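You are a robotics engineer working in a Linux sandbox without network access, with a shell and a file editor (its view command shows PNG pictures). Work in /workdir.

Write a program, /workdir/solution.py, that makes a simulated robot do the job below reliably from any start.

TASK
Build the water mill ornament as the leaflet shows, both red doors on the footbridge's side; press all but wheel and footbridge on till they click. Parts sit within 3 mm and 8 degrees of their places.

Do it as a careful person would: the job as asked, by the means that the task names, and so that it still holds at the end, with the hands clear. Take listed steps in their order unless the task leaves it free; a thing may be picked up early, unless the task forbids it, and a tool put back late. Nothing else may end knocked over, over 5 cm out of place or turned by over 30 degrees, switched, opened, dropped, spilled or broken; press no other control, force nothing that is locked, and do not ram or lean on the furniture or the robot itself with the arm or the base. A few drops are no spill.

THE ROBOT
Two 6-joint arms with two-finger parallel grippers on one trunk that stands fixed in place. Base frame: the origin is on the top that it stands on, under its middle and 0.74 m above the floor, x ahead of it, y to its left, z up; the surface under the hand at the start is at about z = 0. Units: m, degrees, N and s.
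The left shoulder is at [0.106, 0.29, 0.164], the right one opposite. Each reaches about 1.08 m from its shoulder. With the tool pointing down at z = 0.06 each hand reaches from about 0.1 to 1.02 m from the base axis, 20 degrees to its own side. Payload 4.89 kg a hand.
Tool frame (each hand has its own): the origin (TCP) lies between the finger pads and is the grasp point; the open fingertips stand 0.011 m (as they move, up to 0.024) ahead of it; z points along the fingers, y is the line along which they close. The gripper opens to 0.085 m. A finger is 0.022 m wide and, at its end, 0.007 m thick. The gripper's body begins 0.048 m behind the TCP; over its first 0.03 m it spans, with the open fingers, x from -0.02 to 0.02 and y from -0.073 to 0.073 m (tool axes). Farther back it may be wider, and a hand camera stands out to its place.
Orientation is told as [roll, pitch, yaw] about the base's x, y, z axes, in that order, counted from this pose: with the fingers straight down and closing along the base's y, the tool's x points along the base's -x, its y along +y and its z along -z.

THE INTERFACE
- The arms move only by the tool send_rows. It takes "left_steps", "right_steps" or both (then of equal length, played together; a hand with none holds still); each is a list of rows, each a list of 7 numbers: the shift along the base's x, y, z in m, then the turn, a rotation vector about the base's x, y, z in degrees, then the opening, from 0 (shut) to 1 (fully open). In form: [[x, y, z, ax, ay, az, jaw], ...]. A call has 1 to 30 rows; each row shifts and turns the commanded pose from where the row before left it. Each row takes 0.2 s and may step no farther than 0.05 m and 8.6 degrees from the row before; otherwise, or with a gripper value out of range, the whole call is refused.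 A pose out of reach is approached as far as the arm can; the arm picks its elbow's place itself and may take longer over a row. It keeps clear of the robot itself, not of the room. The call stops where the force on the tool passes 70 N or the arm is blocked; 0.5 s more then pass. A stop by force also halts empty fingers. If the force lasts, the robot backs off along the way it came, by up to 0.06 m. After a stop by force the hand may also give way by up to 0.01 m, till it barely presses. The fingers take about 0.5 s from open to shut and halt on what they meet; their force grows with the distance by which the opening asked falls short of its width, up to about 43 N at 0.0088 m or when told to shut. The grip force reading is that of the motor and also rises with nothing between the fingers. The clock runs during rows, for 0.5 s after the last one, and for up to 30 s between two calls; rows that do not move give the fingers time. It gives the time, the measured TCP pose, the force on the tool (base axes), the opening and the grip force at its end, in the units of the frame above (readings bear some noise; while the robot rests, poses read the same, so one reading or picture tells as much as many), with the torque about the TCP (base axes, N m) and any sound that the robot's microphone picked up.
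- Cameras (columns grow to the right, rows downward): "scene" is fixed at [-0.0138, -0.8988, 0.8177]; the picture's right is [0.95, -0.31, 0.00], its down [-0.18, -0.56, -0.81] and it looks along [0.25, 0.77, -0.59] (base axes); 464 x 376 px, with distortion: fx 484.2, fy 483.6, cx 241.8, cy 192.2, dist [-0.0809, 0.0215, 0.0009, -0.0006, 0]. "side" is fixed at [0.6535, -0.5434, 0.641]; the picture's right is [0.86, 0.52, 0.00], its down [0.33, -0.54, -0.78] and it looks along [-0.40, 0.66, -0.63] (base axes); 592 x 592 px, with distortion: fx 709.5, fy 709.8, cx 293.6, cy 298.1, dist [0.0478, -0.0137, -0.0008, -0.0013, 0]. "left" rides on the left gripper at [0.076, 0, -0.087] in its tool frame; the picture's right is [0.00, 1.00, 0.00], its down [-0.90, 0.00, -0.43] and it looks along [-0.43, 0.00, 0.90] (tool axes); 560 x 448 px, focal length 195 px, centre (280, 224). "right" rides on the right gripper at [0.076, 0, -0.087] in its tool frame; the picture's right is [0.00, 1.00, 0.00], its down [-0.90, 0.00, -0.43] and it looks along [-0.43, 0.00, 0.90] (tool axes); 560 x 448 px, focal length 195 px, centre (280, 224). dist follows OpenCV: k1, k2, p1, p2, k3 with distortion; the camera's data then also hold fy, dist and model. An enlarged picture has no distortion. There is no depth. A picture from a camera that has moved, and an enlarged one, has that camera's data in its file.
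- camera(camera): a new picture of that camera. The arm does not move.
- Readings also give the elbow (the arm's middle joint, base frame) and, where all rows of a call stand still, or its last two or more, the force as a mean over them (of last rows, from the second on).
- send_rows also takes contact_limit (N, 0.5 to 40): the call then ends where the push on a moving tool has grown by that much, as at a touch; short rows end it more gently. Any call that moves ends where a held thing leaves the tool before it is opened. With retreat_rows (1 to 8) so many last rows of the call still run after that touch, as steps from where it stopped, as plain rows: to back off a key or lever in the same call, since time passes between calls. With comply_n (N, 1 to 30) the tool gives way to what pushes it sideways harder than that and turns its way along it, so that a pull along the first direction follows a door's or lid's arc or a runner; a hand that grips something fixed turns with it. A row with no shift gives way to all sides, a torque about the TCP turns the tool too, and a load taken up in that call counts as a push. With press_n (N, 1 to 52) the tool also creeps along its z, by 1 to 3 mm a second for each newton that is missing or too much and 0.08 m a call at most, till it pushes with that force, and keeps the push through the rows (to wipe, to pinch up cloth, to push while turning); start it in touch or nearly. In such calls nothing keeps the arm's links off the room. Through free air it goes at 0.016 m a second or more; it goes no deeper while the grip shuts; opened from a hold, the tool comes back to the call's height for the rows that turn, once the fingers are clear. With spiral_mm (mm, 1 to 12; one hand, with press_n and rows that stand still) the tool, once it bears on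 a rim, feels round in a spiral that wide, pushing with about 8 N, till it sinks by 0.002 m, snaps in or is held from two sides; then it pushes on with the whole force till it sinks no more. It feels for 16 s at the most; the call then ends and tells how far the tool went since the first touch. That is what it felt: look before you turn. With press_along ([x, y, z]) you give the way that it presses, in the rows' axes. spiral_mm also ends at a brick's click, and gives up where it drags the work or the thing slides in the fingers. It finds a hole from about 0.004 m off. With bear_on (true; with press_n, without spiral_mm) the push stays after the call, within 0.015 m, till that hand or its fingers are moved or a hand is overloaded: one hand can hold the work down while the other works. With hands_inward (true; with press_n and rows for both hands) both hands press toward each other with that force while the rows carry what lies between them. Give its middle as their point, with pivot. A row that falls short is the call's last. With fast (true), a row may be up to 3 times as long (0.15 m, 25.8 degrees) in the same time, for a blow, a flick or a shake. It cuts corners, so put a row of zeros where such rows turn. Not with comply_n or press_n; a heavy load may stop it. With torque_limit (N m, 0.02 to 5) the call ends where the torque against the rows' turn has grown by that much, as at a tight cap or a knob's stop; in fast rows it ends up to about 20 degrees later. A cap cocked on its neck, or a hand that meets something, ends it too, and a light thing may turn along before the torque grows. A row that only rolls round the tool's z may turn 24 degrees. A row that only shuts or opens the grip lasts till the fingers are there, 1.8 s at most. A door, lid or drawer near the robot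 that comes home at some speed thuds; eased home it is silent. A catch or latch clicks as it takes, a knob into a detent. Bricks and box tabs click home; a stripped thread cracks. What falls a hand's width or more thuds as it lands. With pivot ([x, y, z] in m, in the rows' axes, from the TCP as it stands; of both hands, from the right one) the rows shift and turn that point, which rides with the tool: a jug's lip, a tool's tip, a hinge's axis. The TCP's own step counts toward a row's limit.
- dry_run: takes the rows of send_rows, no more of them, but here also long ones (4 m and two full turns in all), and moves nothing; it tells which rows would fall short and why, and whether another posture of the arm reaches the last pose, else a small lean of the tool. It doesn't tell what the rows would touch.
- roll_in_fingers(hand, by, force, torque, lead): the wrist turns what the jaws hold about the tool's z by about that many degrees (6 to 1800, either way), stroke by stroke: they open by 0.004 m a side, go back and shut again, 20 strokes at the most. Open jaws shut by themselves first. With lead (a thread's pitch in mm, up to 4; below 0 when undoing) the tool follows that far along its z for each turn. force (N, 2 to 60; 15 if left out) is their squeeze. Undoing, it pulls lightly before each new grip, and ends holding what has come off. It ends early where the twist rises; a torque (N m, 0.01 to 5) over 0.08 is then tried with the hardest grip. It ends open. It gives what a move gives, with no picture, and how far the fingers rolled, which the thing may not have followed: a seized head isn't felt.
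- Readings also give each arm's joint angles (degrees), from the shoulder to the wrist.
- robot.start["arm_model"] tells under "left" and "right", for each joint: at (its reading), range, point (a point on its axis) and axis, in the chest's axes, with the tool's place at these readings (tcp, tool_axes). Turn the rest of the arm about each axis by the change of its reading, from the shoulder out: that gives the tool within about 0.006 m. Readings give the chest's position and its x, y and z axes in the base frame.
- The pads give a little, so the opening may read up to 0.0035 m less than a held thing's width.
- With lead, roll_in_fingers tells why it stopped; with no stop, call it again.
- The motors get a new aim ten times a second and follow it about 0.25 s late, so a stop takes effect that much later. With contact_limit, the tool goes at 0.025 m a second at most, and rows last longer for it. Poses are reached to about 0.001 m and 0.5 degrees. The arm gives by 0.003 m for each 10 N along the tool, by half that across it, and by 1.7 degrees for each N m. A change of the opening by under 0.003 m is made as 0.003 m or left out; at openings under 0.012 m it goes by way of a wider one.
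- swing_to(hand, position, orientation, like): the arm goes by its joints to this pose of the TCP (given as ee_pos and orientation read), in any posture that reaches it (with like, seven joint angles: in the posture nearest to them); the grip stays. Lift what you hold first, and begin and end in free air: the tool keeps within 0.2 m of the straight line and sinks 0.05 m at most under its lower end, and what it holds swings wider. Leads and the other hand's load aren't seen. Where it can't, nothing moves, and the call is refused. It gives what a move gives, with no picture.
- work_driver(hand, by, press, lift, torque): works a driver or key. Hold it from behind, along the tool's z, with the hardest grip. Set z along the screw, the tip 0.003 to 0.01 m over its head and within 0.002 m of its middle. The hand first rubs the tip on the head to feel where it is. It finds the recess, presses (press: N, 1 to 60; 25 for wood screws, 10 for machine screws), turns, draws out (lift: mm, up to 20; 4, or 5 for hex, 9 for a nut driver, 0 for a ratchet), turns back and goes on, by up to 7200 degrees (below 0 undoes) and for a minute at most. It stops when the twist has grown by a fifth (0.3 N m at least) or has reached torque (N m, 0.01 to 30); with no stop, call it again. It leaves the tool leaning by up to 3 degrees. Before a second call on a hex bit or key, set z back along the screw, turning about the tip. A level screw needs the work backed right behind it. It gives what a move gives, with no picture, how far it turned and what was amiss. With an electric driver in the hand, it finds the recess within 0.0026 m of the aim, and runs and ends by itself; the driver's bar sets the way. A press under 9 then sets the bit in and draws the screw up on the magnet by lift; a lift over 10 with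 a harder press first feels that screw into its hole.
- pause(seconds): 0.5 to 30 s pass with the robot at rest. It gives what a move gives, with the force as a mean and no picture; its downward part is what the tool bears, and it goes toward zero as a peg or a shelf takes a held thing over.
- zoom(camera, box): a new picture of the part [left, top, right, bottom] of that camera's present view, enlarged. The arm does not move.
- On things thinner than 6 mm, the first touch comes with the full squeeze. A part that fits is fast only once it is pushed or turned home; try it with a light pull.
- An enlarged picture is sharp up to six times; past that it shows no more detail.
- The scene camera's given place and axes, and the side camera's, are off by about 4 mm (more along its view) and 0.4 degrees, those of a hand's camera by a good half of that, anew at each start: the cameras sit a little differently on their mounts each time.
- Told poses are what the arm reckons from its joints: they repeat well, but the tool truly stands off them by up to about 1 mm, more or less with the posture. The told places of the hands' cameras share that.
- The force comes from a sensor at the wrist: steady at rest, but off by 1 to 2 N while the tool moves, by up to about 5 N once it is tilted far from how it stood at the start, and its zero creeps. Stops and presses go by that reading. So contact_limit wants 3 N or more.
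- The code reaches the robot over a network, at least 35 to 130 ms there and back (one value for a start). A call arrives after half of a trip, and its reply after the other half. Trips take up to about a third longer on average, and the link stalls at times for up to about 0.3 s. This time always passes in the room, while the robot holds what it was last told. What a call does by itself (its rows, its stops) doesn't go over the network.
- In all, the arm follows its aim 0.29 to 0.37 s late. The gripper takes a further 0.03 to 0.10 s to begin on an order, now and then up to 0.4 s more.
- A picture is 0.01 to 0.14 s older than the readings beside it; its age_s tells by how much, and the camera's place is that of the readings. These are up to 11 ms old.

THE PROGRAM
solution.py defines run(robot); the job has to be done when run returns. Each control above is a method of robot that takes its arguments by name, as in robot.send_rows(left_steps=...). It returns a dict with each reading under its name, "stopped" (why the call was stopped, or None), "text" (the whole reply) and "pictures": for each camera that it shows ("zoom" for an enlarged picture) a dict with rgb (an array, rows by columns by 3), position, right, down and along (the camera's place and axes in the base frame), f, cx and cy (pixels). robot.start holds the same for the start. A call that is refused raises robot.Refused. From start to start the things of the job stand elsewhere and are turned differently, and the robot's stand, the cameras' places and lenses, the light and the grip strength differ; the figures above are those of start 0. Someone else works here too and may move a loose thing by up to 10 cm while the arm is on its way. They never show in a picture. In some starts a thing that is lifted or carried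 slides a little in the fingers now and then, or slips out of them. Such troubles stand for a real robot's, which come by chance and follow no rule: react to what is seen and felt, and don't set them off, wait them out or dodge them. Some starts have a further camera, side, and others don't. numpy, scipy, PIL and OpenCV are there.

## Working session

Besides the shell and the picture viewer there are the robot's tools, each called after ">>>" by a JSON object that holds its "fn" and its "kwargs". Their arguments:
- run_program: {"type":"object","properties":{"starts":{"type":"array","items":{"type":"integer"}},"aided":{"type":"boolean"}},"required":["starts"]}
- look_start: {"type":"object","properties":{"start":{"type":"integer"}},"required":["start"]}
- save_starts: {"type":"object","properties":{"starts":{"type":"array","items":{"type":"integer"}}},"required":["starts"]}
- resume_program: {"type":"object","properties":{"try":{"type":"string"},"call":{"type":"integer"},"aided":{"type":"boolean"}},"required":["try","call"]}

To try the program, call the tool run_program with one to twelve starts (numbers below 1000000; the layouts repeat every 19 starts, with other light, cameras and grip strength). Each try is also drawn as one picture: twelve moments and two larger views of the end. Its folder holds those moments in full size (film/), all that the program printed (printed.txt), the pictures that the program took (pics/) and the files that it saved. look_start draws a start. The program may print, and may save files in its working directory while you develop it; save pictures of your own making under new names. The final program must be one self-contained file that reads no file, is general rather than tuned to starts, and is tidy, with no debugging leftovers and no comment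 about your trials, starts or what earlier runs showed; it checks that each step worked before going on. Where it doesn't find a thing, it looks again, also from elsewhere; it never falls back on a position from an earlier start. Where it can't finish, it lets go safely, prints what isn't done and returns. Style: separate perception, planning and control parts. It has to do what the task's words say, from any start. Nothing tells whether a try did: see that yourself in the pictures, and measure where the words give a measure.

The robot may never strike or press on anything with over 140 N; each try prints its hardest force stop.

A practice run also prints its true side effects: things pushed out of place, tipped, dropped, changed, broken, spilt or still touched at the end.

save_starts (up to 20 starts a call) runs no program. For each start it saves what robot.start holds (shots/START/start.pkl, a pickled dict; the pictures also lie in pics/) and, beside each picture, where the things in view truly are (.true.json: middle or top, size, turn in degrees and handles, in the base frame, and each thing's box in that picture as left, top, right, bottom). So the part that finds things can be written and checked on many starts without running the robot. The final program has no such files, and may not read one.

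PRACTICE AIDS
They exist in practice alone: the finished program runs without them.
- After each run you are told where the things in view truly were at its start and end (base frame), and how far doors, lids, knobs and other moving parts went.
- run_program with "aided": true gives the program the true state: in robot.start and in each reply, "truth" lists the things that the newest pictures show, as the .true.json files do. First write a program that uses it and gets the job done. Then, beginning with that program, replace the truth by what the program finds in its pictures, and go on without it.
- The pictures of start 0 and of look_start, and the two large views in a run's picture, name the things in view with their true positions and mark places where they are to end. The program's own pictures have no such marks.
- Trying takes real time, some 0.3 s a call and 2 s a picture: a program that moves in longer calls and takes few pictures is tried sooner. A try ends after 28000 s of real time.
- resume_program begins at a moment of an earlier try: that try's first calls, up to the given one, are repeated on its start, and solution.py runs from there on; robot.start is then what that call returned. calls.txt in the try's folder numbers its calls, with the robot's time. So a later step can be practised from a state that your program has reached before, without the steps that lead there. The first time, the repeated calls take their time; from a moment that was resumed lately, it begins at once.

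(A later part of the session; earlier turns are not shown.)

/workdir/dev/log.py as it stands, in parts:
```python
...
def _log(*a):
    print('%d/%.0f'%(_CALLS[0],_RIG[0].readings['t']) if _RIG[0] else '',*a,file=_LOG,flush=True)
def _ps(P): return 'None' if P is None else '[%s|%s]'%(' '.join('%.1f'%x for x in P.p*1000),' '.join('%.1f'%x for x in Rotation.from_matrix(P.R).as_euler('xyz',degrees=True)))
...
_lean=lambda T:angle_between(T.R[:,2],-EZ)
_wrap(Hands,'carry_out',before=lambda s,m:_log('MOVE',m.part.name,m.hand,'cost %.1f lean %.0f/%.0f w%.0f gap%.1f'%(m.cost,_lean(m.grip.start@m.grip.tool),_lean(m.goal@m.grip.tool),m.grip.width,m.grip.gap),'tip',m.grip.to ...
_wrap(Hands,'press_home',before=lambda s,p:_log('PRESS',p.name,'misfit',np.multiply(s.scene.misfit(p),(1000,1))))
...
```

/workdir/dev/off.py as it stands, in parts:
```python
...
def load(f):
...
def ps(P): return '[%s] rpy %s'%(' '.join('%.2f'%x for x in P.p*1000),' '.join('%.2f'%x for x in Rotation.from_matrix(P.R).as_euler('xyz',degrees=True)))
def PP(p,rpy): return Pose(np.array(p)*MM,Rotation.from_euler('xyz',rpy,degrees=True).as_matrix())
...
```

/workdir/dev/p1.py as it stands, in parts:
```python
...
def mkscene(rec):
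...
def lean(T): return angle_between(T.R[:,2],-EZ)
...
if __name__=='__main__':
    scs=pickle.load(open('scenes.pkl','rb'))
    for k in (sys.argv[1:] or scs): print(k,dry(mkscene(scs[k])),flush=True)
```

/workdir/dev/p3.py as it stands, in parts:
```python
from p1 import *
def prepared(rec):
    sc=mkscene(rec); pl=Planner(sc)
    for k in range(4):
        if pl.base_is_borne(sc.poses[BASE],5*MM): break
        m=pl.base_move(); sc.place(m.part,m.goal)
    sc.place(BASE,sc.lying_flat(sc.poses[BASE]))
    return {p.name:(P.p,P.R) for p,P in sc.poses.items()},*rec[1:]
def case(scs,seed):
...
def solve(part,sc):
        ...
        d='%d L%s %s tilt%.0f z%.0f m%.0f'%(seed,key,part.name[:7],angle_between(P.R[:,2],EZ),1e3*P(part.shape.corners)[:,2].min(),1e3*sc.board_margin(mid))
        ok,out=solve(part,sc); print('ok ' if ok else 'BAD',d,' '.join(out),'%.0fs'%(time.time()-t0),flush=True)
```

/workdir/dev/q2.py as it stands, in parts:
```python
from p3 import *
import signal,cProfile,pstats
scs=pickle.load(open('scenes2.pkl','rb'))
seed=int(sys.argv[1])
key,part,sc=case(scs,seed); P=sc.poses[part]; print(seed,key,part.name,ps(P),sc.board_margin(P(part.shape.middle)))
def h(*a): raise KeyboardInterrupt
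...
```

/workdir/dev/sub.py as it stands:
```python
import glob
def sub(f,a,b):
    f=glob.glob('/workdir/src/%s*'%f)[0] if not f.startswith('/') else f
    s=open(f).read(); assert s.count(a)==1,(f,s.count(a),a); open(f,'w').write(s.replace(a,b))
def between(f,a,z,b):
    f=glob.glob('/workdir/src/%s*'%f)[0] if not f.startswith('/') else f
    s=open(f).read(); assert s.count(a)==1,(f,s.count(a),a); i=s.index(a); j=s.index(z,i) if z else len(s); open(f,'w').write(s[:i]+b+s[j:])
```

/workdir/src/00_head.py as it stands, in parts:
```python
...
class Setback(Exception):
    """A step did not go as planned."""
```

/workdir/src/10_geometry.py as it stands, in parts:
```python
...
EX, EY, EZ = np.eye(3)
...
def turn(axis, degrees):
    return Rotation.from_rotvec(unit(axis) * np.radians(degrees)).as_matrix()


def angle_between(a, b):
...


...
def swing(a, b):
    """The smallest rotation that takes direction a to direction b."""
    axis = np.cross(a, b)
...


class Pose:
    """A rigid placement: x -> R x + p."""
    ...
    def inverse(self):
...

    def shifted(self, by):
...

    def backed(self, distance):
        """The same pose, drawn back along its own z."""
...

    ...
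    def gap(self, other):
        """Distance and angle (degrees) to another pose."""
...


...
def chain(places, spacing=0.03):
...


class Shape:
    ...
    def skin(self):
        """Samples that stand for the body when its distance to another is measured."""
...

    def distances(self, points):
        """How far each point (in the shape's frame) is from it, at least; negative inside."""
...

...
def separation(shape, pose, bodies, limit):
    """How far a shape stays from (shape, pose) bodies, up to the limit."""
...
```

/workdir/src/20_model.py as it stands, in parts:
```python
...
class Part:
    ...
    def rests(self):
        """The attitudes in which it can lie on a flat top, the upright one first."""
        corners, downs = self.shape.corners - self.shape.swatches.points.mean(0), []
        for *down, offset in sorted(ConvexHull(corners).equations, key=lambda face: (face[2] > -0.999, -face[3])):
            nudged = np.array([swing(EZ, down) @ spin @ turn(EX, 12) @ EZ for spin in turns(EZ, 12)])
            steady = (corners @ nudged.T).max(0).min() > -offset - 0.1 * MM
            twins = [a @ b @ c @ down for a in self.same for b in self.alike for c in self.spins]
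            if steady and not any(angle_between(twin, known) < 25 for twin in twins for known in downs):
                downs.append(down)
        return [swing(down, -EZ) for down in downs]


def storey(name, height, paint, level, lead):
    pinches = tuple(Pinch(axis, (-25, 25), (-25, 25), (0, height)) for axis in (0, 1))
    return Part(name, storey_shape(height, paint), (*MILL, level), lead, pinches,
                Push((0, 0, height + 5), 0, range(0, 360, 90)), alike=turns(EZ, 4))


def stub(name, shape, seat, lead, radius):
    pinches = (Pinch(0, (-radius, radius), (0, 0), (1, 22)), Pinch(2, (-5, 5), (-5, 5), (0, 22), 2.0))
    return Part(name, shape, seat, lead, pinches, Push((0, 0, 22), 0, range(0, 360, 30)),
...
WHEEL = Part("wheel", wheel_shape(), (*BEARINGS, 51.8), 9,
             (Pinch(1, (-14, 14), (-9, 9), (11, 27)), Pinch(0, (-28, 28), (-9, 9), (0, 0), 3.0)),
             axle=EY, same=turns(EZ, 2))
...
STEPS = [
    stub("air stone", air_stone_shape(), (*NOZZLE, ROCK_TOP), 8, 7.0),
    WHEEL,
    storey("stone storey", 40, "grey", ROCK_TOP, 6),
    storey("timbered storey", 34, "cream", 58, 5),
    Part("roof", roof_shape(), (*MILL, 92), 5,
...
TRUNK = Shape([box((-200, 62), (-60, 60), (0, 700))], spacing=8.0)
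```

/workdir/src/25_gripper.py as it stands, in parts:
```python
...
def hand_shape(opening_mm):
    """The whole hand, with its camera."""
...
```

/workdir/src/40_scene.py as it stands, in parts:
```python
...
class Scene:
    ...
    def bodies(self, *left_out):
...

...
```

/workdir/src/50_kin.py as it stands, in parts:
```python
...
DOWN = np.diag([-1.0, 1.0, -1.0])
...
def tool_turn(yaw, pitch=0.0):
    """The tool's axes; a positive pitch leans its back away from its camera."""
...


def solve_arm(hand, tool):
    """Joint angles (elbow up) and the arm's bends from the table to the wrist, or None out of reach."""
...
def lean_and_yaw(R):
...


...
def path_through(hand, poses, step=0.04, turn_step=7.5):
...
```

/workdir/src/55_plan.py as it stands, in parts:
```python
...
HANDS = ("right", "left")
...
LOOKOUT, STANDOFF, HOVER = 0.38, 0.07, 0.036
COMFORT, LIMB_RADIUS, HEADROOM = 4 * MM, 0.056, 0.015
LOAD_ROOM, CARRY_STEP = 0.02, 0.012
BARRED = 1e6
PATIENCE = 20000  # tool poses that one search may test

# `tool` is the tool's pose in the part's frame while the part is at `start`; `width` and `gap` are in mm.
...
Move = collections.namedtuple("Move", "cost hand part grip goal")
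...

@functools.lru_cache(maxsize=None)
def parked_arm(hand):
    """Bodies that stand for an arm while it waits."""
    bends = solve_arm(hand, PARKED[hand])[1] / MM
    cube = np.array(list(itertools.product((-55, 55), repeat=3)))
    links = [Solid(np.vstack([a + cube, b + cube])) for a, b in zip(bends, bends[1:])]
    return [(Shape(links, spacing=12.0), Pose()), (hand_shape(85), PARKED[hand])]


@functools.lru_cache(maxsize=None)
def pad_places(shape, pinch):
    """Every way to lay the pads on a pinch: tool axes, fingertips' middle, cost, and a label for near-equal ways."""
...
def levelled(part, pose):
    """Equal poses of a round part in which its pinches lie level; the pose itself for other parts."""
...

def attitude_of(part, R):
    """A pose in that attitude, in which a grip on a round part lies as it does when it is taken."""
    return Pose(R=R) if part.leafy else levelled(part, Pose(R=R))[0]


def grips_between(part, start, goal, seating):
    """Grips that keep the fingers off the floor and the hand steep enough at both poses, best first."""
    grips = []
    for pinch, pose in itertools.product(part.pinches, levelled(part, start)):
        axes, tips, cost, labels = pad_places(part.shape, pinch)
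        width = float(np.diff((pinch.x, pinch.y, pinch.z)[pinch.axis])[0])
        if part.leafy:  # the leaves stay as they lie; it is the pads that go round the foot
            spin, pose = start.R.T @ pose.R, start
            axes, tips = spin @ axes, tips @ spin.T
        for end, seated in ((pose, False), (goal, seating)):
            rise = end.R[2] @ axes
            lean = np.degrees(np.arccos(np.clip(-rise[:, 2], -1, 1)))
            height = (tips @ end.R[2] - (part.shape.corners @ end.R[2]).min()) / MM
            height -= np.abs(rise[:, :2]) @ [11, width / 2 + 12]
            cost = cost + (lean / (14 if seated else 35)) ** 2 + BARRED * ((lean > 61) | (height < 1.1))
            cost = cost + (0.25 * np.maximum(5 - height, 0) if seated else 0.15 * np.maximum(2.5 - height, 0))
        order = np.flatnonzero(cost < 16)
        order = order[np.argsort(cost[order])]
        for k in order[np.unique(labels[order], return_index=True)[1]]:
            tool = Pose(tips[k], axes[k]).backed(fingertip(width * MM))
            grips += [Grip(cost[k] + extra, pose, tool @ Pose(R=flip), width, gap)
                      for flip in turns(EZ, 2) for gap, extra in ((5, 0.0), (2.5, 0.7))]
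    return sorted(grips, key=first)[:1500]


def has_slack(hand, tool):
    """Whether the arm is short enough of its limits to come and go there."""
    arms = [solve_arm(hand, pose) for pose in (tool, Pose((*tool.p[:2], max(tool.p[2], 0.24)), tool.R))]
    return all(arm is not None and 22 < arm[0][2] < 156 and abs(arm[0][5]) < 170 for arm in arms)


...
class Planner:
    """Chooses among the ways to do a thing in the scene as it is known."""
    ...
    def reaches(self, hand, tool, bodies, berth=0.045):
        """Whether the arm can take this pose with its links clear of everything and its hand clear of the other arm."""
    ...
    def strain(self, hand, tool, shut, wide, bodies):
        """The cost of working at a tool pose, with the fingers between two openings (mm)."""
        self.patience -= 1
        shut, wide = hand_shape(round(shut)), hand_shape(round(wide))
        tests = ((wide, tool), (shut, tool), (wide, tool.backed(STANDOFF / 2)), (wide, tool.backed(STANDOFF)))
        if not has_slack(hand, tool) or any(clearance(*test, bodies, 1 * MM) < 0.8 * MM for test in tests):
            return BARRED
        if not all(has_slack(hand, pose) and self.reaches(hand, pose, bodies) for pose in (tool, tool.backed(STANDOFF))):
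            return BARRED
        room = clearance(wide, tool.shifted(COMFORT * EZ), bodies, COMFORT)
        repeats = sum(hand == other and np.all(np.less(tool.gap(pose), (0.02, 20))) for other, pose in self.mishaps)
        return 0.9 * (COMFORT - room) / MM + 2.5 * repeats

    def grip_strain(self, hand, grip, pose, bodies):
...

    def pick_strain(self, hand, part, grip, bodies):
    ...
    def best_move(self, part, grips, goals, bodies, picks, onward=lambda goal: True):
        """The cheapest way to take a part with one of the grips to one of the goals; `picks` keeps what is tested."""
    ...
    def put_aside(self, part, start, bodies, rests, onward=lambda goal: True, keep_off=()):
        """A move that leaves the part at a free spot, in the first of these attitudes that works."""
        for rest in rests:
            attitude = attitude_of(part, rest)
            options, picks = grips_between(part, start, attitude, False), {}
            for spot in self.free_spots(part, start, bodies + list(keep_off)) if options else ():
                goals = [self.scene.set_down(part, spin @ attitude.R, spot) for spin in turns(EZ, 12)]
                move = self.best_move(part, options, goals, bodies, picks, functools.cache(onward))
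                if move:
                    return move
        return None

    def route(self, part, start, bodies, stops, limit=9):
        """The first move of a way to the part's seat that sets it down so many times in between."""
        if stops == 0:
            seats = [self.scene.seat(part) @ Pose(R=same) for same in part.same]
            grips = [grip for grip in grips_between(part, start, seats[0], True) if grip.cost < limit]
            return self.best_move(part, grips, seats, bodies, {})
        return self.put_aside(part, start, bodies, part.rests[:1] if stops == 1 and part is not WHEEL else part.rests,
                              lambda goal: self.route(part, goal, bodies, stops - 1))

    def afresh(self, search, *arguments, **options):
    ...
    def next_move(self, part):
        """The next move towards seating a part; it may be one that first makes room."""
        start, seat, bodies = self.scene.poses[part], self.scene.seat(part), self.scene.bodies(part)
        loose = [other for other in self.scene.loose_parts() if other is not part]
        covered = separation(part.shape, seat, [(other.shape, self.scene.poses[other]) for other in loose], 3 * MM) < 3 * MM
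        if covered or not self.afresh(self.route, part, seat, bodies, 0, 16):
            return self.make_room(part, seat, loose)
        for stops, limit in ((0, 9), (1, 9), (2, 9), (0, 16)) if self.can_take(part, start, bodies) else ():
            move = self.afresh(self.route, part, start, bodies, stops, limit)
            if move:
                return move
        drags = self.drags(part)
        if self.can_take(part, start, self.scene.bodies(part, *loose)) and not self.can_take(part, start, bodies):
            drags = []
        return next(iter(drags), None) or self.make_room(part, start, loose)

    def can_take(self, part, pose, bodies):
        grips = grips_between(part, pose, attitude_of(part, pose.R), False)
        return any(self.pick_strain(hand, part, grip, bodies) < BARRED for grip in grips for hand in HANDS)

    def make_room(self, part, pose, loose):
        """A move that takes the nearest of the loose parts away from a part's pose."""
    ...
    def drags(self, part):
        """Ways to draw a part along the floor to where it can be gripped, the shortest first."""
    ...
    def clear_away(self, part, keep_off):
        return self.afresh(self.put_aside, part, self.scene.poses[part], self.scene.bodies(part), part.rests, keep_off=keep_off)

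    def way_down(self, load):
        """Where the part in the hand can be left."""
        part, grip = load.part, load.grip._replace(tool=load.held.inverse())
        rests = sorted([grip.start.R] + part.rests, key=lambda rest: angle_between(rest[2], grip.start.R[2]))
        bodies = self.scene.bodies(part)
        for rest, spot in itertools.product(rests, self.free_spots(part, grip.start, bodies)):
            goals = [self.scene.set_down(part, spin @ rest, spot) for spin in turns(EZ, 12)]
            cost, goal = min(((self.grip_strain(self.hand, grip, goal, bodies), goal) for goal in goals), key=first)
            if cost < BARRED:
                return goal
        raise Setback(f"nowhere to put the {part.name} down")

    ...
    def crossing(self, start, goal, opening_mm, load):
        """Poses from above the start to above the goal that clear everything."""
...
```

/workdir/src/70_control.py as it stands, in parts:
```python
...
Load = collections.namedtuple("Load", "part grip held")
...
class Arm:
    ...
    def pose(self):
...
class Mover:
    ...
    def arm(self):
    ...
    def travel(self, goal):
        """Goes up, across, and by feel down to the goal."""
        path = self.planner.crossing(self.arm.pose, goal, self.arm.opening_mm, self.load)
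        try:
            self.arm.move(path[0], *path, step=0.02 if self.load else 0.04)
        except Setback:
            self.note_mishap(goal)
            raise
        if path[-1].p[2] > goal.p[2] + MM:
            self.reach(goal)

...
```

```bash
cd /workdir/dev; cat > e.py <<'E'
from sub import *
between('55','    def best_move(self','    def free_spots','''    def best_move(self, part, grips, goals, bodies, picks, onward=lambda goal: True):
        """The cheapest way to take a part with one of the grips to one of the goals; `picks` keeps what is tested."""
        best, goals = Move(BARRED, None, part, None, None), list(goals)
        for grip, hand in itertools.product(grips, sorted(HANDS, key=lambda hand: hand != self.hand)):
            if grip.cost > best.cost - 0.6 or self.patience < 0 or not goals:
                break
            cost = grip.cost + (0 if hand == self.hand else 4)
            if cost < best.cost and (hand, id(grip)) not in picks:
                picks[hand, id(grip)] = self.pick_strain(hand, part, grip, bodies)
            cost += picks.get((hand, id(grip)), BARRED)
            for swivel, goal in sorted(((grip.start.gap(goal)[1] / 400, goal) for goal in goals if cost < best.cost), key=first):
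                total = cost + swivel + (self.grip_strain(hand, grip, goal, bodies) if cost + swivel < best.cost else 0)
                if total < best.cost and onward(goal):
                    best = Move(total, hand, part, grip, goal)
                elif total < best.cost:
                    goals.remove(goal)
        return best if best.hand else None

''')
E
python3 e.py; python3 - <<'E'
s=open('p3.py').read()
s=s.replace("ok,out=solve(part,sc);","signal.alarm(100); ok,out=solve(part,sc); signal.alarm(0);").replace("def prepared","import signal\ndef _h(*a): raise Setback('TIMEOUT '+'<'.join(f.name for f in traceback.extract_stack() if f.name in ('route','drags','make_room','can_take','clear_away','crossing')))\nsignal.signal(signal.SIGALRM,_h)\ndef prepared")
open('p3.py','w').write(s)
E
export OMP_NUM_THREADS=1; (timeout 560 python3 p3.py '[12,33]+list(range(14,100,2))' > a.out 2>&1 &) ; timeout 560 python3 p3.py 'range(35,120,2)' > b.out 2>&1; sleep 2; cat a.out b.out | cut -c1-150
```

```text
BAD 12 L27 stone s tilt180 z27 m141 DRAG sto 15 !!TIMEOUT route 100s
BAD 33 L33 roof tilt130 z9 m92 DRAG roo 15 DRAG roo 15 DRAG roo 15 DRAG roo 15 DRAG roo 15 DRAG roo 15 DRAG roo 15 DRAG roo 15 74s
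ok  14 L20 red pla tilt0 z9 m10 rred(4.4 38/38) rred(3.9 15/15) 7s
ok  16 L27 footbri tilt180 z9 m138 rfoo(5.2 45/45) rfoo(5.3 37/52) rfoo(1.6 0/0) 11s
BAD 18 L33 roof tilt130 z9 m61 DRAG roo 15 DRAG roo 15 DRAG roo 15 DRAG roo 15 DRAG roo 15 DRAG roo 15 DRAG roo 15 DRAG roo 15 33s
BAD 20 L33 timbere tilt90 z27 m139 DRAG tim 15 ltim(10.2 52/38) !!no clear path 93s
BAD 22 L31 roof tilt130 z9 m25 DRAG roo 15 DRAG roo 15 !!TIMEOUT route 100s
ok  24 L24 timbere tilt180 z9 m66 rtim(5.2 45/45) ltim(10.4 30/60) ltim(1.4 0/0) 39s
ok  26 L33 chimney tilt180 z-0 m-32 rchi(7.3 45/47) rchi(6.9 28/60) rchi(1.6 0/0) 6s
ok  28 L28 red pla tilt0 z27 m58 rred(4.3 15/15) 3s
ok  30 L20 stone s tilt0 z9 m48 rsto(1.4 0/0) 2s
ok  32 L33 wheel tilt6 z9 m18 rwhe(1.3 0/0) 2s
ok  34 L19 air sto tilt180 z9 m110 rair(7.2 30/60) rair(7.0 30/60) rair(1.6 0/0) 6s
ok  36 L24 wheel tilt65 z27 m30 rwhe(6.4 10/4) rwhe(7.0 57/7) 7s
ok  38 L23 chimney tilt0 z27 m109 rchi(2.1 8/8) 3s
ok  40 L27 green p tilt0 z27 m125 DRAG gre 15 rgre(6.1 38/38) rgre(5.3 0/0) 30s
ok  35 L20 timbere tilt180 z9 m103 rtim(5.0 45/45) rtim(5.2 37/52) rtim(1.5 0/0) 14s
ok  37 L22 green p tilt82 z27 m51 rgre(2.1 23/23) rgre(6.8 22/60) rgre(5.0 0/0) 14s
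ok  39 L34 chimney tilt180 z9 m79 rchi(7.5 45/47) lchi(10.5 43/45) lchi(1.6 0/0) 6s
ok  41 L28 red pla tilt0 z27 m69 rred(5.7 0/0) 2s
ok  43 L26 green p tilt82 z9 m86 rgre(5.8 22/60) rgre(3.9 15/15) 3s
ok  45 L34 footbri tilt180 z27 m115 rfoo(6.7 38/53) lfoo(11.6 30/60) lfoo(1.6 0/0) 16s
ok  47 L20 green p tilt0 z9 m92 rgre(5.9 15/15) 3s
ok  49 L19 timbere tilt180 z9 m133 rtim(5.0 45/45) ltim(13.8 60/30) 20s
ok  51 L24 red pla tilt82 z9 m74 rred(5.8 22/60) rred(4.3 15/15) 8s
ok  53 L29 air sto tilt180 z9 m126 rair(7.2 30/60) rair(7.0 30/60) rair(1.6 0/0) 8s
ok  55 L34 red pla tilt98 z9 m41 DRAG red 15 rred(1.3 0/0) lred(12.4 38/60) lred(4.1 15/15) 17s
ok  57 L19 green p tilt98 z9 m104 lgre(11.8 45/52) lgre(4.0 15/15) 7s
ok  59 L31 footbri tilt0 z27 m137 rfoo(2.2 0/0) 4s
ok  61 L25 roof tilt0 z9 m109 rroo(1.3 0/0) 1s
ok  63 L25 footbri tilt90 z-0 m-66 rfoo(3.1 7/7) rfoo(7.4 37/52) rfoo(1.8 0/0) 19s
ok  65 L22 air sto tilt90 z27 m113 rair(1.1 0/0) rair(9.0 38/52) rair(1.6 0/0) 6s
ok  67 L31 roof tilt90 z9 m68 rroo(9.5 45/45) rroo(1.3 0/0) 2s
ok  69 L19 footbri tilt90 z9 m59 rfoo(7.3 45/45) rfoo(1.7 0/0) 4s
ok  71 L34 stone s tilt0 z9 m50 rsto(1.3 0/0) 3s
ok  73 L31 chimney tilt88 z27 m65 rchi(4.1 8/8) rchi(8.3 28/60) rchi(1.6 0/0) 13s
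BAD 75 L28 stone s tilt180 z9 m39 DRAG sto 15 DRAG sto 15 DRAG sto 15 DRAG sto 15 DRAG sto 15 DRAG sto 15 DRAG sto 15 !!TIMEOUT route 100s
ok  77 L19 green p tilt98 z9 m77 rgre(1.3 0/0) lgre(12.4 38/60) lgre(4.0 15/15) 9s
ok  79 L20 red pla tilt82 z9 m15 rred(6.0 30/52) rred(4.0 15/15) 5s
BAD 81 L19 roof tilt130 z9 m129 DRAG roo 15 DRAG roo 15 DRAG roo 15 DRAG roo 15 DRAG roo 15 !!TIMEOUT route 100s
ok  83 L29 timbere tilt180 z9 m91 ltim(9.0 45/45) ltim(5.8 30/60) ltim(1.4 0/0) 17s
ok  85 L29 air sto tilt180 z27 m65 rair(7.2 30/60) rair(7.0 30/60) rair(1.6 0/0) 6s
ok  87 L28 footbri tilt90 z27 m82 rfoo(8.6 52/38) rfoo(1.7 0/0) 4s
ok  89 L33 footbri tilt90 z27 m110 rfoo(5.2 45/45) rfoo(1.6 0/0) 3s
ok  91 L29 timbere tilt0 z27 m34 rtim(1.7 0/0) 1s
ok  93 L34 red pla tilt82 z9 m107 lred(9.8 22/60) lred(4.1 15/15) 6s
ok  95 L25 chimney tilt0 z9 m142 rchi(1.6 0/0) 1s
ok  97 L20 green p tilt82 z9 m65 rgre(6.0 22/60) rgre(3.9 15/15) 5s
ok  99 L34 chimney tilt180 z9 m91 rchi(7.5 45/47) lchi(10.5 43/45) lchi(1.6 0/0) 8s
ok  101 L24 red pla tilt98 z9 m64 rred(1.3 0/0) rred(8.4 38/60) rred(4.1 15/15) 6s
ok  103 L27 timbere tilt0 z27 m143 rtim(1.6 0/0) 1s
ok  105 L23 green p tilt0 z9 m122 rgre(7.6 22/22) 5s
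ok  107 L20 green p tilt98 z27 m125 rgre(2.5 8/8) rgre(8.4 38/60) rgre(5.0 15/15) 8s
ok  109 L27 chimney tilt88 z27 m113 rchi(7.1 15/15) rchi(6.9 28/60) rchi(1.6 0/0) 25s
ok  111 L26 wheel tilt90 z9 m38 rwhe(4.4 15/10) rwhe(8.2 42/22) 5s
ok  113 L23 air sto tilt180 z9 m97 rair(7.1 30/60) rair(7.0 30/60) rair(1.6 0/0) 7s
ok  115 L28 green p tilt0 z27 m88 DRAG gre 15 rgre(10.8 30/30) 21s
ok  117 L20 red pla tilt0 z9 m105 rred(3.9 15/15) 2s
ok  119 L25 red pla tilt0 z9 m136 rred(4.0 15/15) 2s
```

```bash
cd /workdir/dev; export OMP_NUM_THREADS=1; cat > q1.py <<'E'
from p3 import *
scs=pickle.load(open('scenes2.pkl','rb'))
for seed in eval(sys.argv[1]):
    key,part,sc=case(scs,seed); P=sc.poses[part]; pl=Planner(sc); bodies=sc.bodies(part)
    print(seed,key,part.name,ps(P),[np.round(r[2],2) for r in part.rests])
    print('  near',[(p.name,round(1e3*separation(part.shape,P,[(p.shape,Q)],.1))) for p,Q in sc.poses.items() if p is not part and separation(part.shape,P,[(p.shape,Q)],.1)<.1],'board',sc.board.inverse()(P.p))
    for r in part.rests:
        g=grips_between(part,P,attitude_of(part,r),False); ok=[(x,h) for x in g for h in HANDS if pl.pick_strain(h,part,x,bodies)<BARRED]
        print('  rest',np.round(r[2],2),'grips',len(g),'pickable',len(ok),sorted({(h[0],round(lean(x.start@x.tool))) for x,h in ok}))
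E
timeout 300 python3 q1.py '[75,12,20]'; cd ../runs; grep -h "left the tool" -B30 0*/log.txt | grep "MOVE\|left the tool" | awk '/MOVE/{p=$3" "$4} /left the tool/{print p}' | sed 's/ right//; s/ left//' | sort | uniq -c
```

```text
75 28 stone storey [259.11 163.33 54.00] rpy -180.00 0.00 -116.33 [array([0., 0., 1.]), array([-0.,  0., -1.]), array([ 0.  ,  1.  , -0.01])]
  near [('base', 29), ('timbered storey', 49)] board [-0.207  -0.1058  0.0535]
  rest [0. 0. 1.] grips 0 pickable 0 []
  rest [-0.  0. -1.] grips 1500 pickable 1724 [('l', 0), ('l', 7), ('l', 8), ('l', 15), ('r', 0), ('r', 7), ('r', 8), ('r', 15)]
  rest [ 0.    1.   -0.01] grips 1500 pickable 0 []
12 27 stone storey [273.87 117.42 72.00] rpy 180.00 0.00 61.36 [array([0., 0., 1.]), array([-0.,  0., -1.]), array([ 0.  ,  1.  , -0.01])]
  near [('base', 0), ('wheel', 43), ('timbered storey', 37), ('roof', 12), ('red plant', 73)] board [-0.0751  0.0041  0.0719]
  rest [0. 0. 1.] grips 0 pickable 0 []
  rest [-0.  0. -1.] grips 1500 pickable 1836 [('l', 0), ('l', 7), ('l', 8), ('l', 15), ('r', 0), ('r', 7), ('r', 8), ('r', 15)]
  rest [ 0.    1.   -0.01] grips 1500 pickable 1221 [('l', 30), ('l', 38), ('l', 45), ('l', 52), ('r', 30), ('r', 38), ('r', 45), ('r', 52)]
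20 33 timbered storey [277.63 35.33 52.12] rpy 90.00 0.00 -107.12 [array([0., 0., 1.]), array([-0.,  0., -1.]), array([0., 1., 0.])]
  near [('base', 0), ('wheel', 54), ('stone storey', 2), ('roof', 13), ('green plant', 82)] board [-0.0747  0.0248  0.0516]
  rest [0. 0. 1.] grips 1324 pickable 0 []
  rest [-0.  0. -1.] grips 1500 pickable 952 [('l', 30), ('l', 38), ('l', 45), ('r', 30), ('r', 38), ('r', 45), ('r', 53)]
  rest [0. 1. 0.] grips 1500 pickable 496 [('l', 0), ('l', 7), ('l', 8), ('l', 15), ('l', 23), ('r', 0), ('r', 7), ('r', 8), ('r', 15), ('r', 23)]
      2 air stone
      2 chimney pot
      2 footbridge
      3 green plant
      4 red plant
      6 stone storey
```

```bash
cd /workdir/dev; cat > e.py <<'E'
from sub import *
sub('20','''        return [swing(down, -EZ) for down in downs]
''','''        return [swing(down, -EZ) for down in downs]

    @functools.cached_property
    def attitudes(self):
        """The rests, and those that only look like them."""
        found = []
        for rest, same, alike in itertools.product(self.rests, self.same, self.alike):
            if all(angle_between(spin @ (rest @ same @ alike)[2], known[2]) > 25 for known in found for spin in self.spins):
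                found.append(rest @ same @ alike)
        return found
''')
between('55','def attitude_of(','def grips_between','''def attitude_for(part, start, rest):
    """The attitude in which a part taken at the start is left to lie; after a long turn it drops the last bit by itself."""
    excess = angle_between(rest[2], start.R[2]) - LONGEST_TURN
    if 0 < excess < 17:
        rest = rest @ turn(np.cross(start.R[2], rest[2]), excess)
    return Pose(R=rest) if part.leafy else levelled(part, Pose(R=rest))[0]


''')
sub('55','LOAD_ROOM, CARRY_STEP = 0.02, 0.012\n','LOAD_ROOM, CARRY_STEP = 0.02, 0.012\nSTEEPEST_LEAN, LONGEST_TURN = 61, 114\nFAIR_GRIP, POOR_GRIP = 9, 16  # costs\n')
sub('55','(lean > 61)','(lean > STEEPEST_LEAN)')
sub('55','np.flatnonzero(cost < 16)','np.flatnonzero(cost < POOR_GRIP)')
sub('55','def has_slack(','''@functools.lru_cache(maxsize=None)
def waystations(part, stops):
    """The attitudes from which the part can be turned to suit its seat, if it is set down so many times in between."""
    def leads_on(start):
        if stops == 0:
            return any(grip.cost < FAIR_GRIP for grip in grips_between(part, start, Pose(), True))
        return any(grips_between(part, start, attitude_for(part, start, rest), False) for rest in waystations(part, stops - 1))
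    return [rest for rest in part.attitudes if leads_on(Pose(R=rest))]


def has_slack(''')
sub('55','attitude = attitude_of(part, rest)','attitude = attitude_for(part, start, rest)')
sub('55','attitude_of(part, pose.R)','attitude_for(part, pose, pose.R)')
sub('55','stops, limit=9)','stops, limit=FAIR_GRIP)')
sub('55','''        return self.put_aside(part, start, bodies, part.rests[:1] if stops == 1 and part is not WHEEL else part.rests,
                              lambda goal: self.route(part, goal, bodies, stops - 1))
''','''        onward = lambda goal: self.route(part, goal, bodies, stops - 1)
        return self.put_aside(part, start, bodies, waystations(part, stops - 1), onward)
''')
between('55','        if covered or not self.afresh','    def can_take','''        if covered or not self.afresh(self.route, part, seat, bodies, 0, POOR_GRIP):
            return self.make_room(part, seat, loose)
        if self.can_take(part, start, bodies):
            for stops, limit in ((0, FAIR_GRIP), (1, FAIR_GRIP), (2, FAIR_GRIP), (0, POOR_GRIP)):
                move = self.afresh(self.route, part, start, bodies, stops, limit)
                if move:
                    return move
            move = self.clear_away(part, [])
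        else:
            hemmed_in = self.can_take(part, start, self.scene.bodies(part, *loose))
            move = None if hemmed_in else next(self.drags(part), None)
        return move or self.make_room(part, start, loose)

''')
sub('55','self.scene.bodies(part), part.rests, keep_off=keep_off)','self.scene.bodies(part), part.attitudes, keep_off=keep_off)')
sub('55','[grip.start.R] + part.rests','[grip.start.R] + part.attitudes')
sub('55','(0.02, 20))) for other','(0.075, 15))) for other')
sub('70','''        path = self.planner.crossing(self.arm.pose, goal, self.arm.opening_mm, self.load)
        try:
''','''        try:
            path = self.planner.crossing(self.arm.pose, goal, self.arm.opening_mm, self.load)
''')
E
python3 e.py; export OMP_NUM_THREADS=1; cat > q3.py <<'E'
from p3 import *
for p in STEPS: print(p.name,[np.round(r[2],1).tolist() for r in p.attitudes],[[i for i,a in enumerate(p.attitudes) if any(a is w for w in waystations(p,s))] for s in (0,1)])
E
python3 q3.py;  (timeout 500 python3 p3.py '[12,33,18,20,22,75,81]+list(range(42,100,2))' > a.out 2>&1 &) ; timeout 500 python3 p3.py 'range(120,200)' > b.out 2>&1; sleep 2; cat a.out b.out | awk '/BAD|DRAG/ || $NF+0>25' | cut -c1-150; wc -l a.out b.out
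```

```text
air stone [[0.0, 0.0, 1.0], [0.0, 0.0, -1.0], [0.8, 0.6, -0.0]] [[0], [0, 2]]
wheel [[-0.0, -0.9, 0.4], [0.0, 0.9, 0.4], [0.0, -1.0, 0.0], [-0.0, 1.0, 0.0], [-0.1, 0.0, 1.0]] [[0, 1, 4], [0, 1, 2, 3, 4]]
stone storey [[0.0, 0.0, 1.0], [-0.0, 0.0, -1.0], [0.0, 1.0, -0.0], [1.0, 0.0, -0.0], [0.0, -1.0, -0.0], [-1.0, -0.0, -0.0]] [[0, 2, 3, 4, 5], [0, 1, 2, 3, 4, 5]]
timbered storey [[0.0, 0.0, 1.0], [-0.0, 0.0, -1.0], [0.0, 1.0, 0.0], [1.0, 0.0, 0.0], [0.0, -1.0, 0.0], [-1.0, -0.0, 0.0]] [[0, 2, 3, 4, 5], [0, 1, 2, 3, 4, 5]]
roof [[0.0, 0.0, 1.0], [0.0, -0.8, -0.6], [-0.0, 0.8, -0.6], [1.0, 0.0, 0.0], [-1.0, -0.0, 0.0]] [[0], [0, 1, 2, 3, 4]]
chimney pot [[0.0, 0.0, 1.0], [0.0, 0.0, -1.0], [-0.1, 1.0, 0.0]] [[0], [0, 2]]
footbridge [[0.0, 0.0, 1.0], [-0.0, 0.0, -1.0], [0.0, 1.0, 0.0], [0.0, -1.0, 0.0], [-1.0, 0.0, 0.0], [1.0, 0.0, 0.0]] [[0], [0, 2, 3, 4, 5]]
green plant [[0.0, 0.0, 1.0], [0.1, 1.0, -0.1], [-0.1, -1.0, -0.1], [1.0, 0.1, 0.1], [-1.0, -0.1, 0.1]] [[0, 3, 4], [0, 1, 2, 3, 4]]
red plant [[0.0, 0.0, 1.0], [0.1, 1.0, -0.1], [-0.1, -1.0, -0.1], [1.0, 0.1, 0.1], [-1.0, -0.1, 0.1]] [[0, 3, 4], [0, 1, 2, 3, 4]]
BAD 12 L27 stone s tilt180 z27 m141 !!TIMEOUT clear_away 100s
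BAD 54 L24 stone s tilt180 z9 m81 !!TIMEOUT route<route 100s
BAD 74 L22 red pla tilt82 z27 m118 !!no way to take the red plant 51s
ok  76 L27 green p tilt0 z9 m74 DRAG gre 15 lgre(9.6 7/7) 14s
BAD 88 L26 stone s tilt180 z27 m48 rsto(1.1 0/0) !!TIMEOUT route 100s
BAD 132 L33 wheel tilt90 z27 m67 lwhe(8.5 7/18) !!no clear path 66s
ok  151 L29 chimney tilt0 z9 m126 DRAG chi 15 rchi(1.6 0/0) 18s
BAD 152 L28 stone s tilt90 z9 m40 rsto(5.2 45/45) !!TIMEOUT route 100s
BAD 157 L19 stone s tilt180 z9 m137 !!TIMEOUT route<route 100s
ok  158 L25 red pla tilt82 z27 m35 DRAG red 15 rred(1.3 8/8) lred(13.1 60/23) 15s
  32 a.out
  43 b.out
  75 total
```

```bash
cd /workdir/dev; cat > e.py <<'E'
from sub import *
sub('55','FAIR_GRIP, POOR_GRIP = 9, 16','GOOD_GRIP, FAIR_GRIP, POOR_GRIP = 7.5, 9, 16')
sub('55','any(grip.cost < FAIR_GRIP for','any(grip.cost < GOOD_GRIP for')
E
python3 e.py; export OMP_NUM_THREADS=1; python3 q3.py | sed 's/\[\[0.0.*\]\] \[/[/' | cut -c1-200;  (timeout 500 python3 p3.py '[12,54,88,152,157,75,20]' > a.out 2>&1 &) ; sed -i 's/attitude_of(part,r)/attitude_for(part,P,r)/; s/for r in part.rests:/for r in part.attitudes:/' q1.py; python3 q1.py '[74,132]'; cat > q4.py <<'E'
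from p3 import *
scs=pickle.load(open('scenes2.pkl','rb'))
key,part,sc=case(scs,int(sys.argv[1])); pl=Planner(sc); m=pl.next_move(part); pl.hand=m.hand; g=m.grip; T=g.start@g.tool; U=m.goal@g.tool
print(ps(T),ps(U),solve_arm(m.hand,T)[0],solve_arm(m.hand,U)[0])
try:
    pl.crossing(Pose(sc.board.p+(0.01,0,LOOKOUT),DOWN),T.backed(STANDOFF),round(g.width+2*g.gap),None); print('first ok')
    sc.poses.pop(m.part); pl.crossing(T.shifted(.02*EZ),U.shifted(HOVER*EZ),round(g.width),Load(m.part,g,g.tool.inverse()))
except Setback as e: print(e)
E
python3 q4.py 132; sleep 100; cat a.out
```

```text
air stone [[0], [0, 2]]
wheel [[-0.0, -0.9, 0.4], [0.0, 0.9, 0.4], [0.0, -1.0, 0.0], [-0.0, 1.0, 0.0], [-0.1, 0.0, 1.0]] [[0, 1, 4], [0, 1, 2, 3, 4]]
stone storey [[0], [0, 2, 3, 4, 5]]
timbered storey [[0], [0, 2, 3, 4, 5]]
roof [[0], [0, 1, 2, 3, 4]]
chimney pot [[0], [0, 2]]
footbridge [[0], [0, 2, 3, 4, 5]]
green plant [[0], [0, 1, 2, 3, 4]]
red plant [[0], [0, 1, 2, 3, 4]]
74 22 red plant [261.68 -84.20 36.31] rpy 44.56 -79.37 -169.08 [array([0., 0., 1.]), array([ 0.13,  0.98, -0.14]), array([0.98, 0.13, 0.13])]
  near [('base', 0), ('air stone', 6), ('wheel', 2), ('stone storey', 30), ('timbered storey', 30), ('roof', 41), ('chimney pot', 85), ('footbridge', 45), ('green plant', 98)] board [ 0.0304 -0.0492  0.0357]
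  rest [0. 0. 1.] grips 88 pickable 0 []
  rest [ 0.13  0.98 -0.14] grips 0 pickable 0 []
  rest [-0.13 -0.98 -0.14] grips 0 pickable 0 []
  rest [0.98 0.13 0.13] grips 744 pickable 0 []
  rest [-0.98 -0.13  0.13] grips 0 pickable 0 []
132 33 wheel [177.76 -50.94 48.00] rpy -90.00 0.00 -11.81 [array([-0.04, -0.9 ,  0.42]), array([-0., -1.,  0.]), array([-0.1,  0. ,  1. ])]
  near [('base', 0), ('air stone', 48), ('timbered storey', 99), ('green plant', 54)] board [ 0.0085 -0.0776  0.0475]
  rest [-0.04 -0.9   0.42] grips 1500 pickable 866 [('l', 0), ('l', 7), ('l', 8), ('l', 15), ('l', 22), ('l', 23), ('l', 30), ('r', 0), ('r', 7), ('r', 8), ('r', 15), ('r', 22), ('r', 23), ('r', 30)]
  rest [0.04 0.9  0.42] grips 0 pickable 0 []
  rest [ 0. -1.  0.] grips 1500 pickable 990 [('l', 0), ('l', 7), ('l', 8), ('l', 15), ('l', 22), ('l', 23), ('r', 0), ('r', 7), ('r', 8), ('r', 15), ('r', 22), ('r', 23)]
  rest [-0.  1.  0.] grips 0 pickable 0 []
  rest [-0.1  0.   1. ] grips 1500 pickable 280 [('l', 30), ('l', 38), ('l', 45), ('l', 53), ('r', 30), ('r', 38), ('r', 45), ('r', 53)]
[178.90 -50.57 57.11] rpy 180.00 7.50 18.19 [208.27 195.81 37.78] rpy -177.49 -17.56 87.72 [  56.0217   12.1923  123.1419  133.2832   82.7843 -105.9135] [ 38.8252  -6.2555 145.3355 126.3804 102.4806 -51.6708]
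first ok
no clear path
ok  12 L27 stone s tilt180 z27 m141 rsto(5.1 45/45) lsto(9.1 45/45) lsto(1.5 0/0) 30s
ok  54 L24 stone s tilt180 z9 m81 rsto(5.1 45/45) lsto(9.1 45/45) lsto(1.4 0/0) 14s
ok  88 L26 stone s tilt180 z27 m48 lsto(9.1 38/52) lsto(5.5 30/60) lsto(1.3 0/0) 38s
ok  152 L28 stone s tilt90 z9 m40 rsto(1.4 0/0) rsto(5.3 38/52) rsto(1.5 0/0) 20s
ok  157 L19 stone s tilt180 z9 m137 lsto(9.0 45/45) lsto(5.1 45/45) lsto(1.6 0/0) 35s
ok  75 L28 stone s tilt180 z9 m39 rsto(5.0 45/45) rsto(5.2 38/52) rsto(1.5 0/0) 11s
ok  20 L33 timbere tilt90 z27 m139 rtim(1.9 0/0) rtim(5.1 37/52) rtim(1.3 0/0) 16s
```

```bash
cd /workdir/dev; export OMP_NUM_THREADS=1; python3 - <<'E'
import pickle
print(sorted(pickle.load(open('scenes.pkl','rb'))))
s=open('log.py').read()
s=s.replace("before=lambda s,m:_log('MOVE'","before=lambda s,m:_log('DRAG',m.part.name,m.hand,_ps(m.tool),m.shift*1000) if isinstance(m,Drag) else _log('MOVE'")
open('log.py','w').write(s)
E
sed -i 's/for k in (sys.argv\[1:\] or scs)/for k in list(scs)[int(sys.argv[1])::2]/' p1.py; (timeout 550 python3 p1.py 0 > a.out 2>&1 &) ; timeout 550 python3 p1.py 1 > b.out 2>&1; sleep 20; cat a.out b.out | cut -c1-400
```

```text
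['19', '20', '22', '23', '24', '25', '26', '27', '28', '29', '31', '33', '34']
25 bas(1.2 7/0) d50/7 air(7.0 30/60) air(1.6 0/0) whe(1.1 0/0) <left> sto(5.4 0/0) tim(1.3 0/0) roo(1.5 0/0) chi(6.5 43/45) chi(1.6 0/0) foo(1.5 0/0) <right> gre(12.4 38/60) gre(4.6 15/15) press:r7 red(8.5 38/60) red(4.1 15/15) 40s
20 bas(1.6 8/7) d78/60 air(1.1 0/0) air(7.2 30/60) air(1.6 0/0) whe(2.8 15/15) sto(1.3 0/0) tim(1.2 0/0) roo(1.4 0/0) chi(4.3 2/2) chi(6.5 43/45) chi(1.6 0/0) foo(1.6 0/0) gre(7.8 45/52) gre(4.2 15/15) press:r7 red(7.8 45/52) red(4.0 15/15) press:r7 38s
23 bas(1.3 0/0) d0/70 air(1.1 0/0) air(7.1 30/60) air(1.6 0/0) whe(1.1 1/0) sto(1.6 7/7) tim(1.4 0/0) roo(1.7 0/0) chi(1.1 2/2) chi(6.9 28/60) chi(1.6 0/0) foo(1.5 0/0) gre(8.4 53/45) gre(4.1 15/15) press:r7 <left> red(12.4 53/45) red(4.2 15/15) 37s
26 bas(1.3 0/0) d22/70 air(7.1 45/45) air(1.6 0/0) whe(1.2 0/0) sto(1.3 0/0) tim(1.4 0/0) roo(1.5 0/0) chi(3.8 2/2) chi(6.9 28/60) chi(1.6 0/0) foo(1.7 0/0) gre(1.2 0/0) gre(8.4 38/60) gre(4.1 15/15) press:r7 red(8.4 38/60) red(4.0 15/15) 38s
28 bas(1.2 0/0) d0/20 air(9.0 38/52) air(1.6 0/0) whe(1.1 1/0) sto(1.3 0/0) tim(1.4 0/0) roo(1.4 0/0) chi(6.9 28/60) chi(1.6 0/0) foo(1.7 0/0) gre(1.2 0/0) gre(8.4 53/45) gre(4.2 15/15) press:r7 red(8.4 53/45) red(4.1 15/15) 34s
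19 bas(1.3 0/0) d10/60 <left> air(12.8 38/52) air(1.6 0/0) whe(1.1 1/0) sto(1.4 0/0) tim(1.3 0/0) roo(1.2 0/0) chi(6.5 43/45) chi(1.6 0/0) foo(1.6 0/0) <right> gre(12.4 38/60) gre(4.1 15/15) press:r7 red(7.9 45/52) red(4.0 15/15) 33s
[211.87 -130.03 310.01] rpy 180.00 0.00 150.00 [217.04 120.89 310.01] rpy 180.00 0.00 180.00 [array([61.,  9., 86., 95., 90., 31.]), array([ 39., -25., 115.,  89.,  90.,  39.])]
22 bas(1.3 0/0) d22/70 air(1.1 0/0) air(9.0 38/52) air(1.6 0/0) whe(1.2 1/0) sto(1.9 7/7) tim(1.3 0/0) roo(1.4 0/0) <left> chi(11.0 35/52) chi(1.6 0/0) !!SETBACK no clear path ['    else: go(T)', '          ~~^^^', '  File "/workdir/dev/p1.py", line 18, in go', '    try: path=pl.crossing(cur[0],T,op,load)'] 25s
24 bas(1.3 0/0) d0/70 air(1.5 8/8) air(7.1 30/60) air(1.6 0/0) whe(1.1 1/0) sto(1.2 0/0) tim(1.4 0/0) roo(1.4 0/0) chi(1.2 2/2) chi(7.1 35/52) chi(1.6 0/0) foo(1.6 0/0) gre(1.3 0/0) gre(7.8 45/52) gre(4.1 15/15) press:r7 red(7.8 45/52) red(4.1 15/15) 44s
27 air(1.6 7/7) air(8.0 38/52) air(1.6 0/0) whe(1.1 1/0) <left> sto(5.3 0/0) tim(1.7 0/0) roo(1.2 0/0) chi(6.9 28/60) chi(1.6 0/0) foo(1.7 0/0) <right> gre(11.8 45/52) gre(5.0 0/0) press:r7 red(7.9 45/52) red(4.0 15/15) 41s
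29 !!cal3 bas(1.4 2/7) d54/6 air(1.1 0/0) air(7.1 30/60) air(1.6 0/0) whe(1.1 2/0) <left> sto(5.4 0/0) tim(1.4 0/0) roo(1.6 0/0) chi(6.5 43/45) chi(1.6 0/0) foo(1.7 0/0) gre(1.2 0/0) <right> gre(11.8 45/52) gre(4.2 15/15) press:r7 red(8.0 45/52) red(4.1 15/15) 46s
33 air(1.5 0/0) air(9.4 38/52) air(1.6 0/0) whe(1.4 8/8) sto(1.4 0/0) tim(1.6 0/0) roo(1.2 0/0) chi(3.8 2/2) chi(6.9 28/60) chi(1.6 0/0) foo(1.7 0/0) gre(1.4 0/0) gre(8.4 53/45) gre(4.2 15/15) press:r7 red(1.3 0/0) red(8.4 53/45) red(4.2 15/15) 41s
```

```bash
cd /workdir/dev; export OMP_NUM_THREADS=1; tail -qn2 a.out b.out | cut -c1-300; cat > q5.py <<'E'
from p1 import *
scs=pickle.load(open('scenes2.pkl','rb')); sc=mkscene(scs['22']); pl=Planner(sc); pl.hand='left'
A=PP((211.87,-130.03,310),(180,0,150)); B=PP((217.04,120.89,310),(180,0,180))
def why(T):
    a=solve_arm('left',T); b=a[1]; tool=T
    fingers, wrist = tool(hand_shape(85).skin[::8]), chain([*b[5:], tool.backed(0.2).p]); ua,fa=chain(b[:4]),chain(b[4:6])
    return ps(T),a[0].round(),np.array([cdist(fingers,ua).min(),cdist(wrist,ua).min(),cdist(fingers,fa).min(),TRUNK.distances(chain(b[2:5])).min()]).round(3),pl.reaches('left',T,sc.bodies(),0.025)
for T in path_through('left',[A,B]): print(*why(T))
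c=sc.board.p
for T in path_through('left',[A]+[Pose((*c[:2],.33),tool_turn(lean_and_yaw(e.R)[1])) for e in (A,B)]+[B]): print(*why(T))
E
python3 q5.py
```

```text
26 bas(1.3 0/0) d22/70 air(7.1 45/45) air(1.6 0/0) whe(1.2 0/0) sto(1.3 0/0) tim(1.4 0/0) roo(1.5 0/0) chi(3.8 2/2) chi(6.9 28/60) chi(1.6 0/0) foo(1.7 0/0) gre(1.2 0/0) gre(8.4 38/60) gre(4.1 15/15) press:r7 red(8.4 38/60) red(4.0 15/15) 38s
28 bas(1.2 0/0) d0/20 air(9.0 38/52) air(1.6 0/0) whe(1.1 1/0) sto(1.3 0/0) tim(1.4 0/0) roo(1.4 0/0) chi(6.9 28/60) chi(1.6 0/0) foo(1.7 0/0) gre(1.2 0/0) gre(8.4 53/45) gre(4.2 15/15) press:r7 red(8.4 53/45) red(4.1 15/15) 34s
29 !!cal3 bas(1.4 2/7) d54/6 air(1.1 0/0) air(7.1 30/60) air(1.6 0/0) whe(1.1 2/0) <left> sto(5.4 0/0) tim(1.4 0/0) roo(1.6 0/0) chi(6.5 43/45) chi(1.6 0/0) foo(1.7 0/0) gre(1.2 0/0) <right> gre(11.8 45/52) gre(4.2 15/15) press:r7 red(8.0 45/52) red(4.1 15/15) 46s
33 air(1.5 0/0) air(9.4 38/52) air(1.6 0/0) whe(1.4 8/8) sto(1.4 0/0) tim(1.6 0/0) roo(1.2 0/0) chi(3.8 2/2) chi(6.9 28/60) chi(1.6 0/0) foo(1.7 0/0) gre(1.4 0/0) gre(8.4 53/45) gre(4.2 15/15) press:r7 red(1.3 0/0) red(8.4 53/45) red(4.2 15/15) 41s
[211.87 -130.03 310.00] rpy 180.00 0.00 150.00 [61.  9. 86. 95. 90. 31.] [0.423 0.392 0.127 0.237] True
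[212.61 -94.18 310.00] rpy 180.00 0.00 154.29 [59.  4. 91. 95. 90. 33.] [0.415 0.392 0.127 0.264] True
[213.35 -58.34 310.00] rpy 180.00 0.00 158.57 [57. -1. 96. 95. 90. 35.] [0.404 0.39  0.127 0.284] True
[214.09 -22.49 310.00] rpy -180.00 0.00 162.86 [ 54.  -6. 101.  95.  90.  37.] [0.387 0.385 0.127 0.279] True
[214.82 13.35 310.00] rpy 180.00 0.00 167.14 [ 51. -10. 105.  94.  90.  38.] [0.369 0.379 0.127 0.274] True
[215.56 49.20 310.00] rpy 180.00 0.00 171.43 [ 48. -15. 109.  93.  90.  39.] [0.349 0.372 0.127 0.267] False
[216.30 85.04 310.00] rpy -180.00 0.00 175.71 [ 44. -20. 112.  92.  90.  39.] [0.328 0.364 0.127 0.26 ] False
[217.04 120.89 310.00] rpy -180.00 0.00 -180.00 [ 39. -25. 115.  89.  90.  39.] [0.302 0.356 0.127 0.253] True
[211.87 -130.03 310.00] rpy 180.00 0.00 150.00 [61.  9. 86. 95. 90. 31.] [0.423 0.392 0.127 0.237] True
[236.57 -110.89 315.00] rpy -180.00 0.00 150.00 [58.  7. 87. 94. 90. 28.] [0.417 0.392 0.127 0.242] True
[261.26 -91.74 320.00] rpy -180.00 0.00 150.00 [54.  6. 88. 94. 90. 24.] [0.412 0.392 0.128 0.245] True
[285.96 -72.60 325.00] rpy -180.00 0.00 150.00 [51.  5. 88. 93. 90. 21.] [0.408 0.392 0.128 0.247] True
[310.65 -53.46 330.00] rpy -180.00 0.00 150.00 [48.  4. 89. 92. 90. 18.] [0.404 0.392 0.129 0.247] True
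[310.65 -53.46 330.00] rpy 180.00 0.00 157.50 [48.  4. 89. 92. 90. 25.] [0.408 0.392 0.127 0.247] True
[310.65 -53.46 330.00] rpy 180.00 0.00 165.00 [48.  4. 89. 92. 90. 33.] [0.414 0.392 0.127 0.247] True
[310.65 -53.46 330.00] rpy 180.00 0.00 172.50 [48.  4. 89. 92. 90. 40.] [0.421 0.392 0.127 0.247] True
[310.65 -53.46 330.00] rpy -180.00 0.00 -180.00 [48.  4. 89. 92. 90. 48.] [0.43  0.392 0.128 0.247] True
[291.93 -18.59 326.00] rpy 180.00 0.00 180.00 [46. -2. 95. 93. 90. 46.] [0.414 0.391 0.128 0.265] True
[273.21 16.28 322.00] rpy 180.00 0.00 180.00 [ 45.  -7. 101.  93.  90.  45.] [0.391 0.385 0.127 0.263] True
[254.49 51.15 318.00] rpy 180.00 0.00 180.00 [ 43. -13. 106.  93.  90.  43.] [0.366 0.377 0.127 0.26 ] True
[235.76 86.02 314.00] rpy 180.00 0.00 180.00 [ 41. -19. 111.  91.  90.  41.] [0.337 0.367 0.127 0.257] False
[217.04 120.89 310.00] rpy 180.00 0.00 180.00 [ 39. -25. 115.  89.  90.  39.] [0.302 0.356 0.127 0.253] True
```

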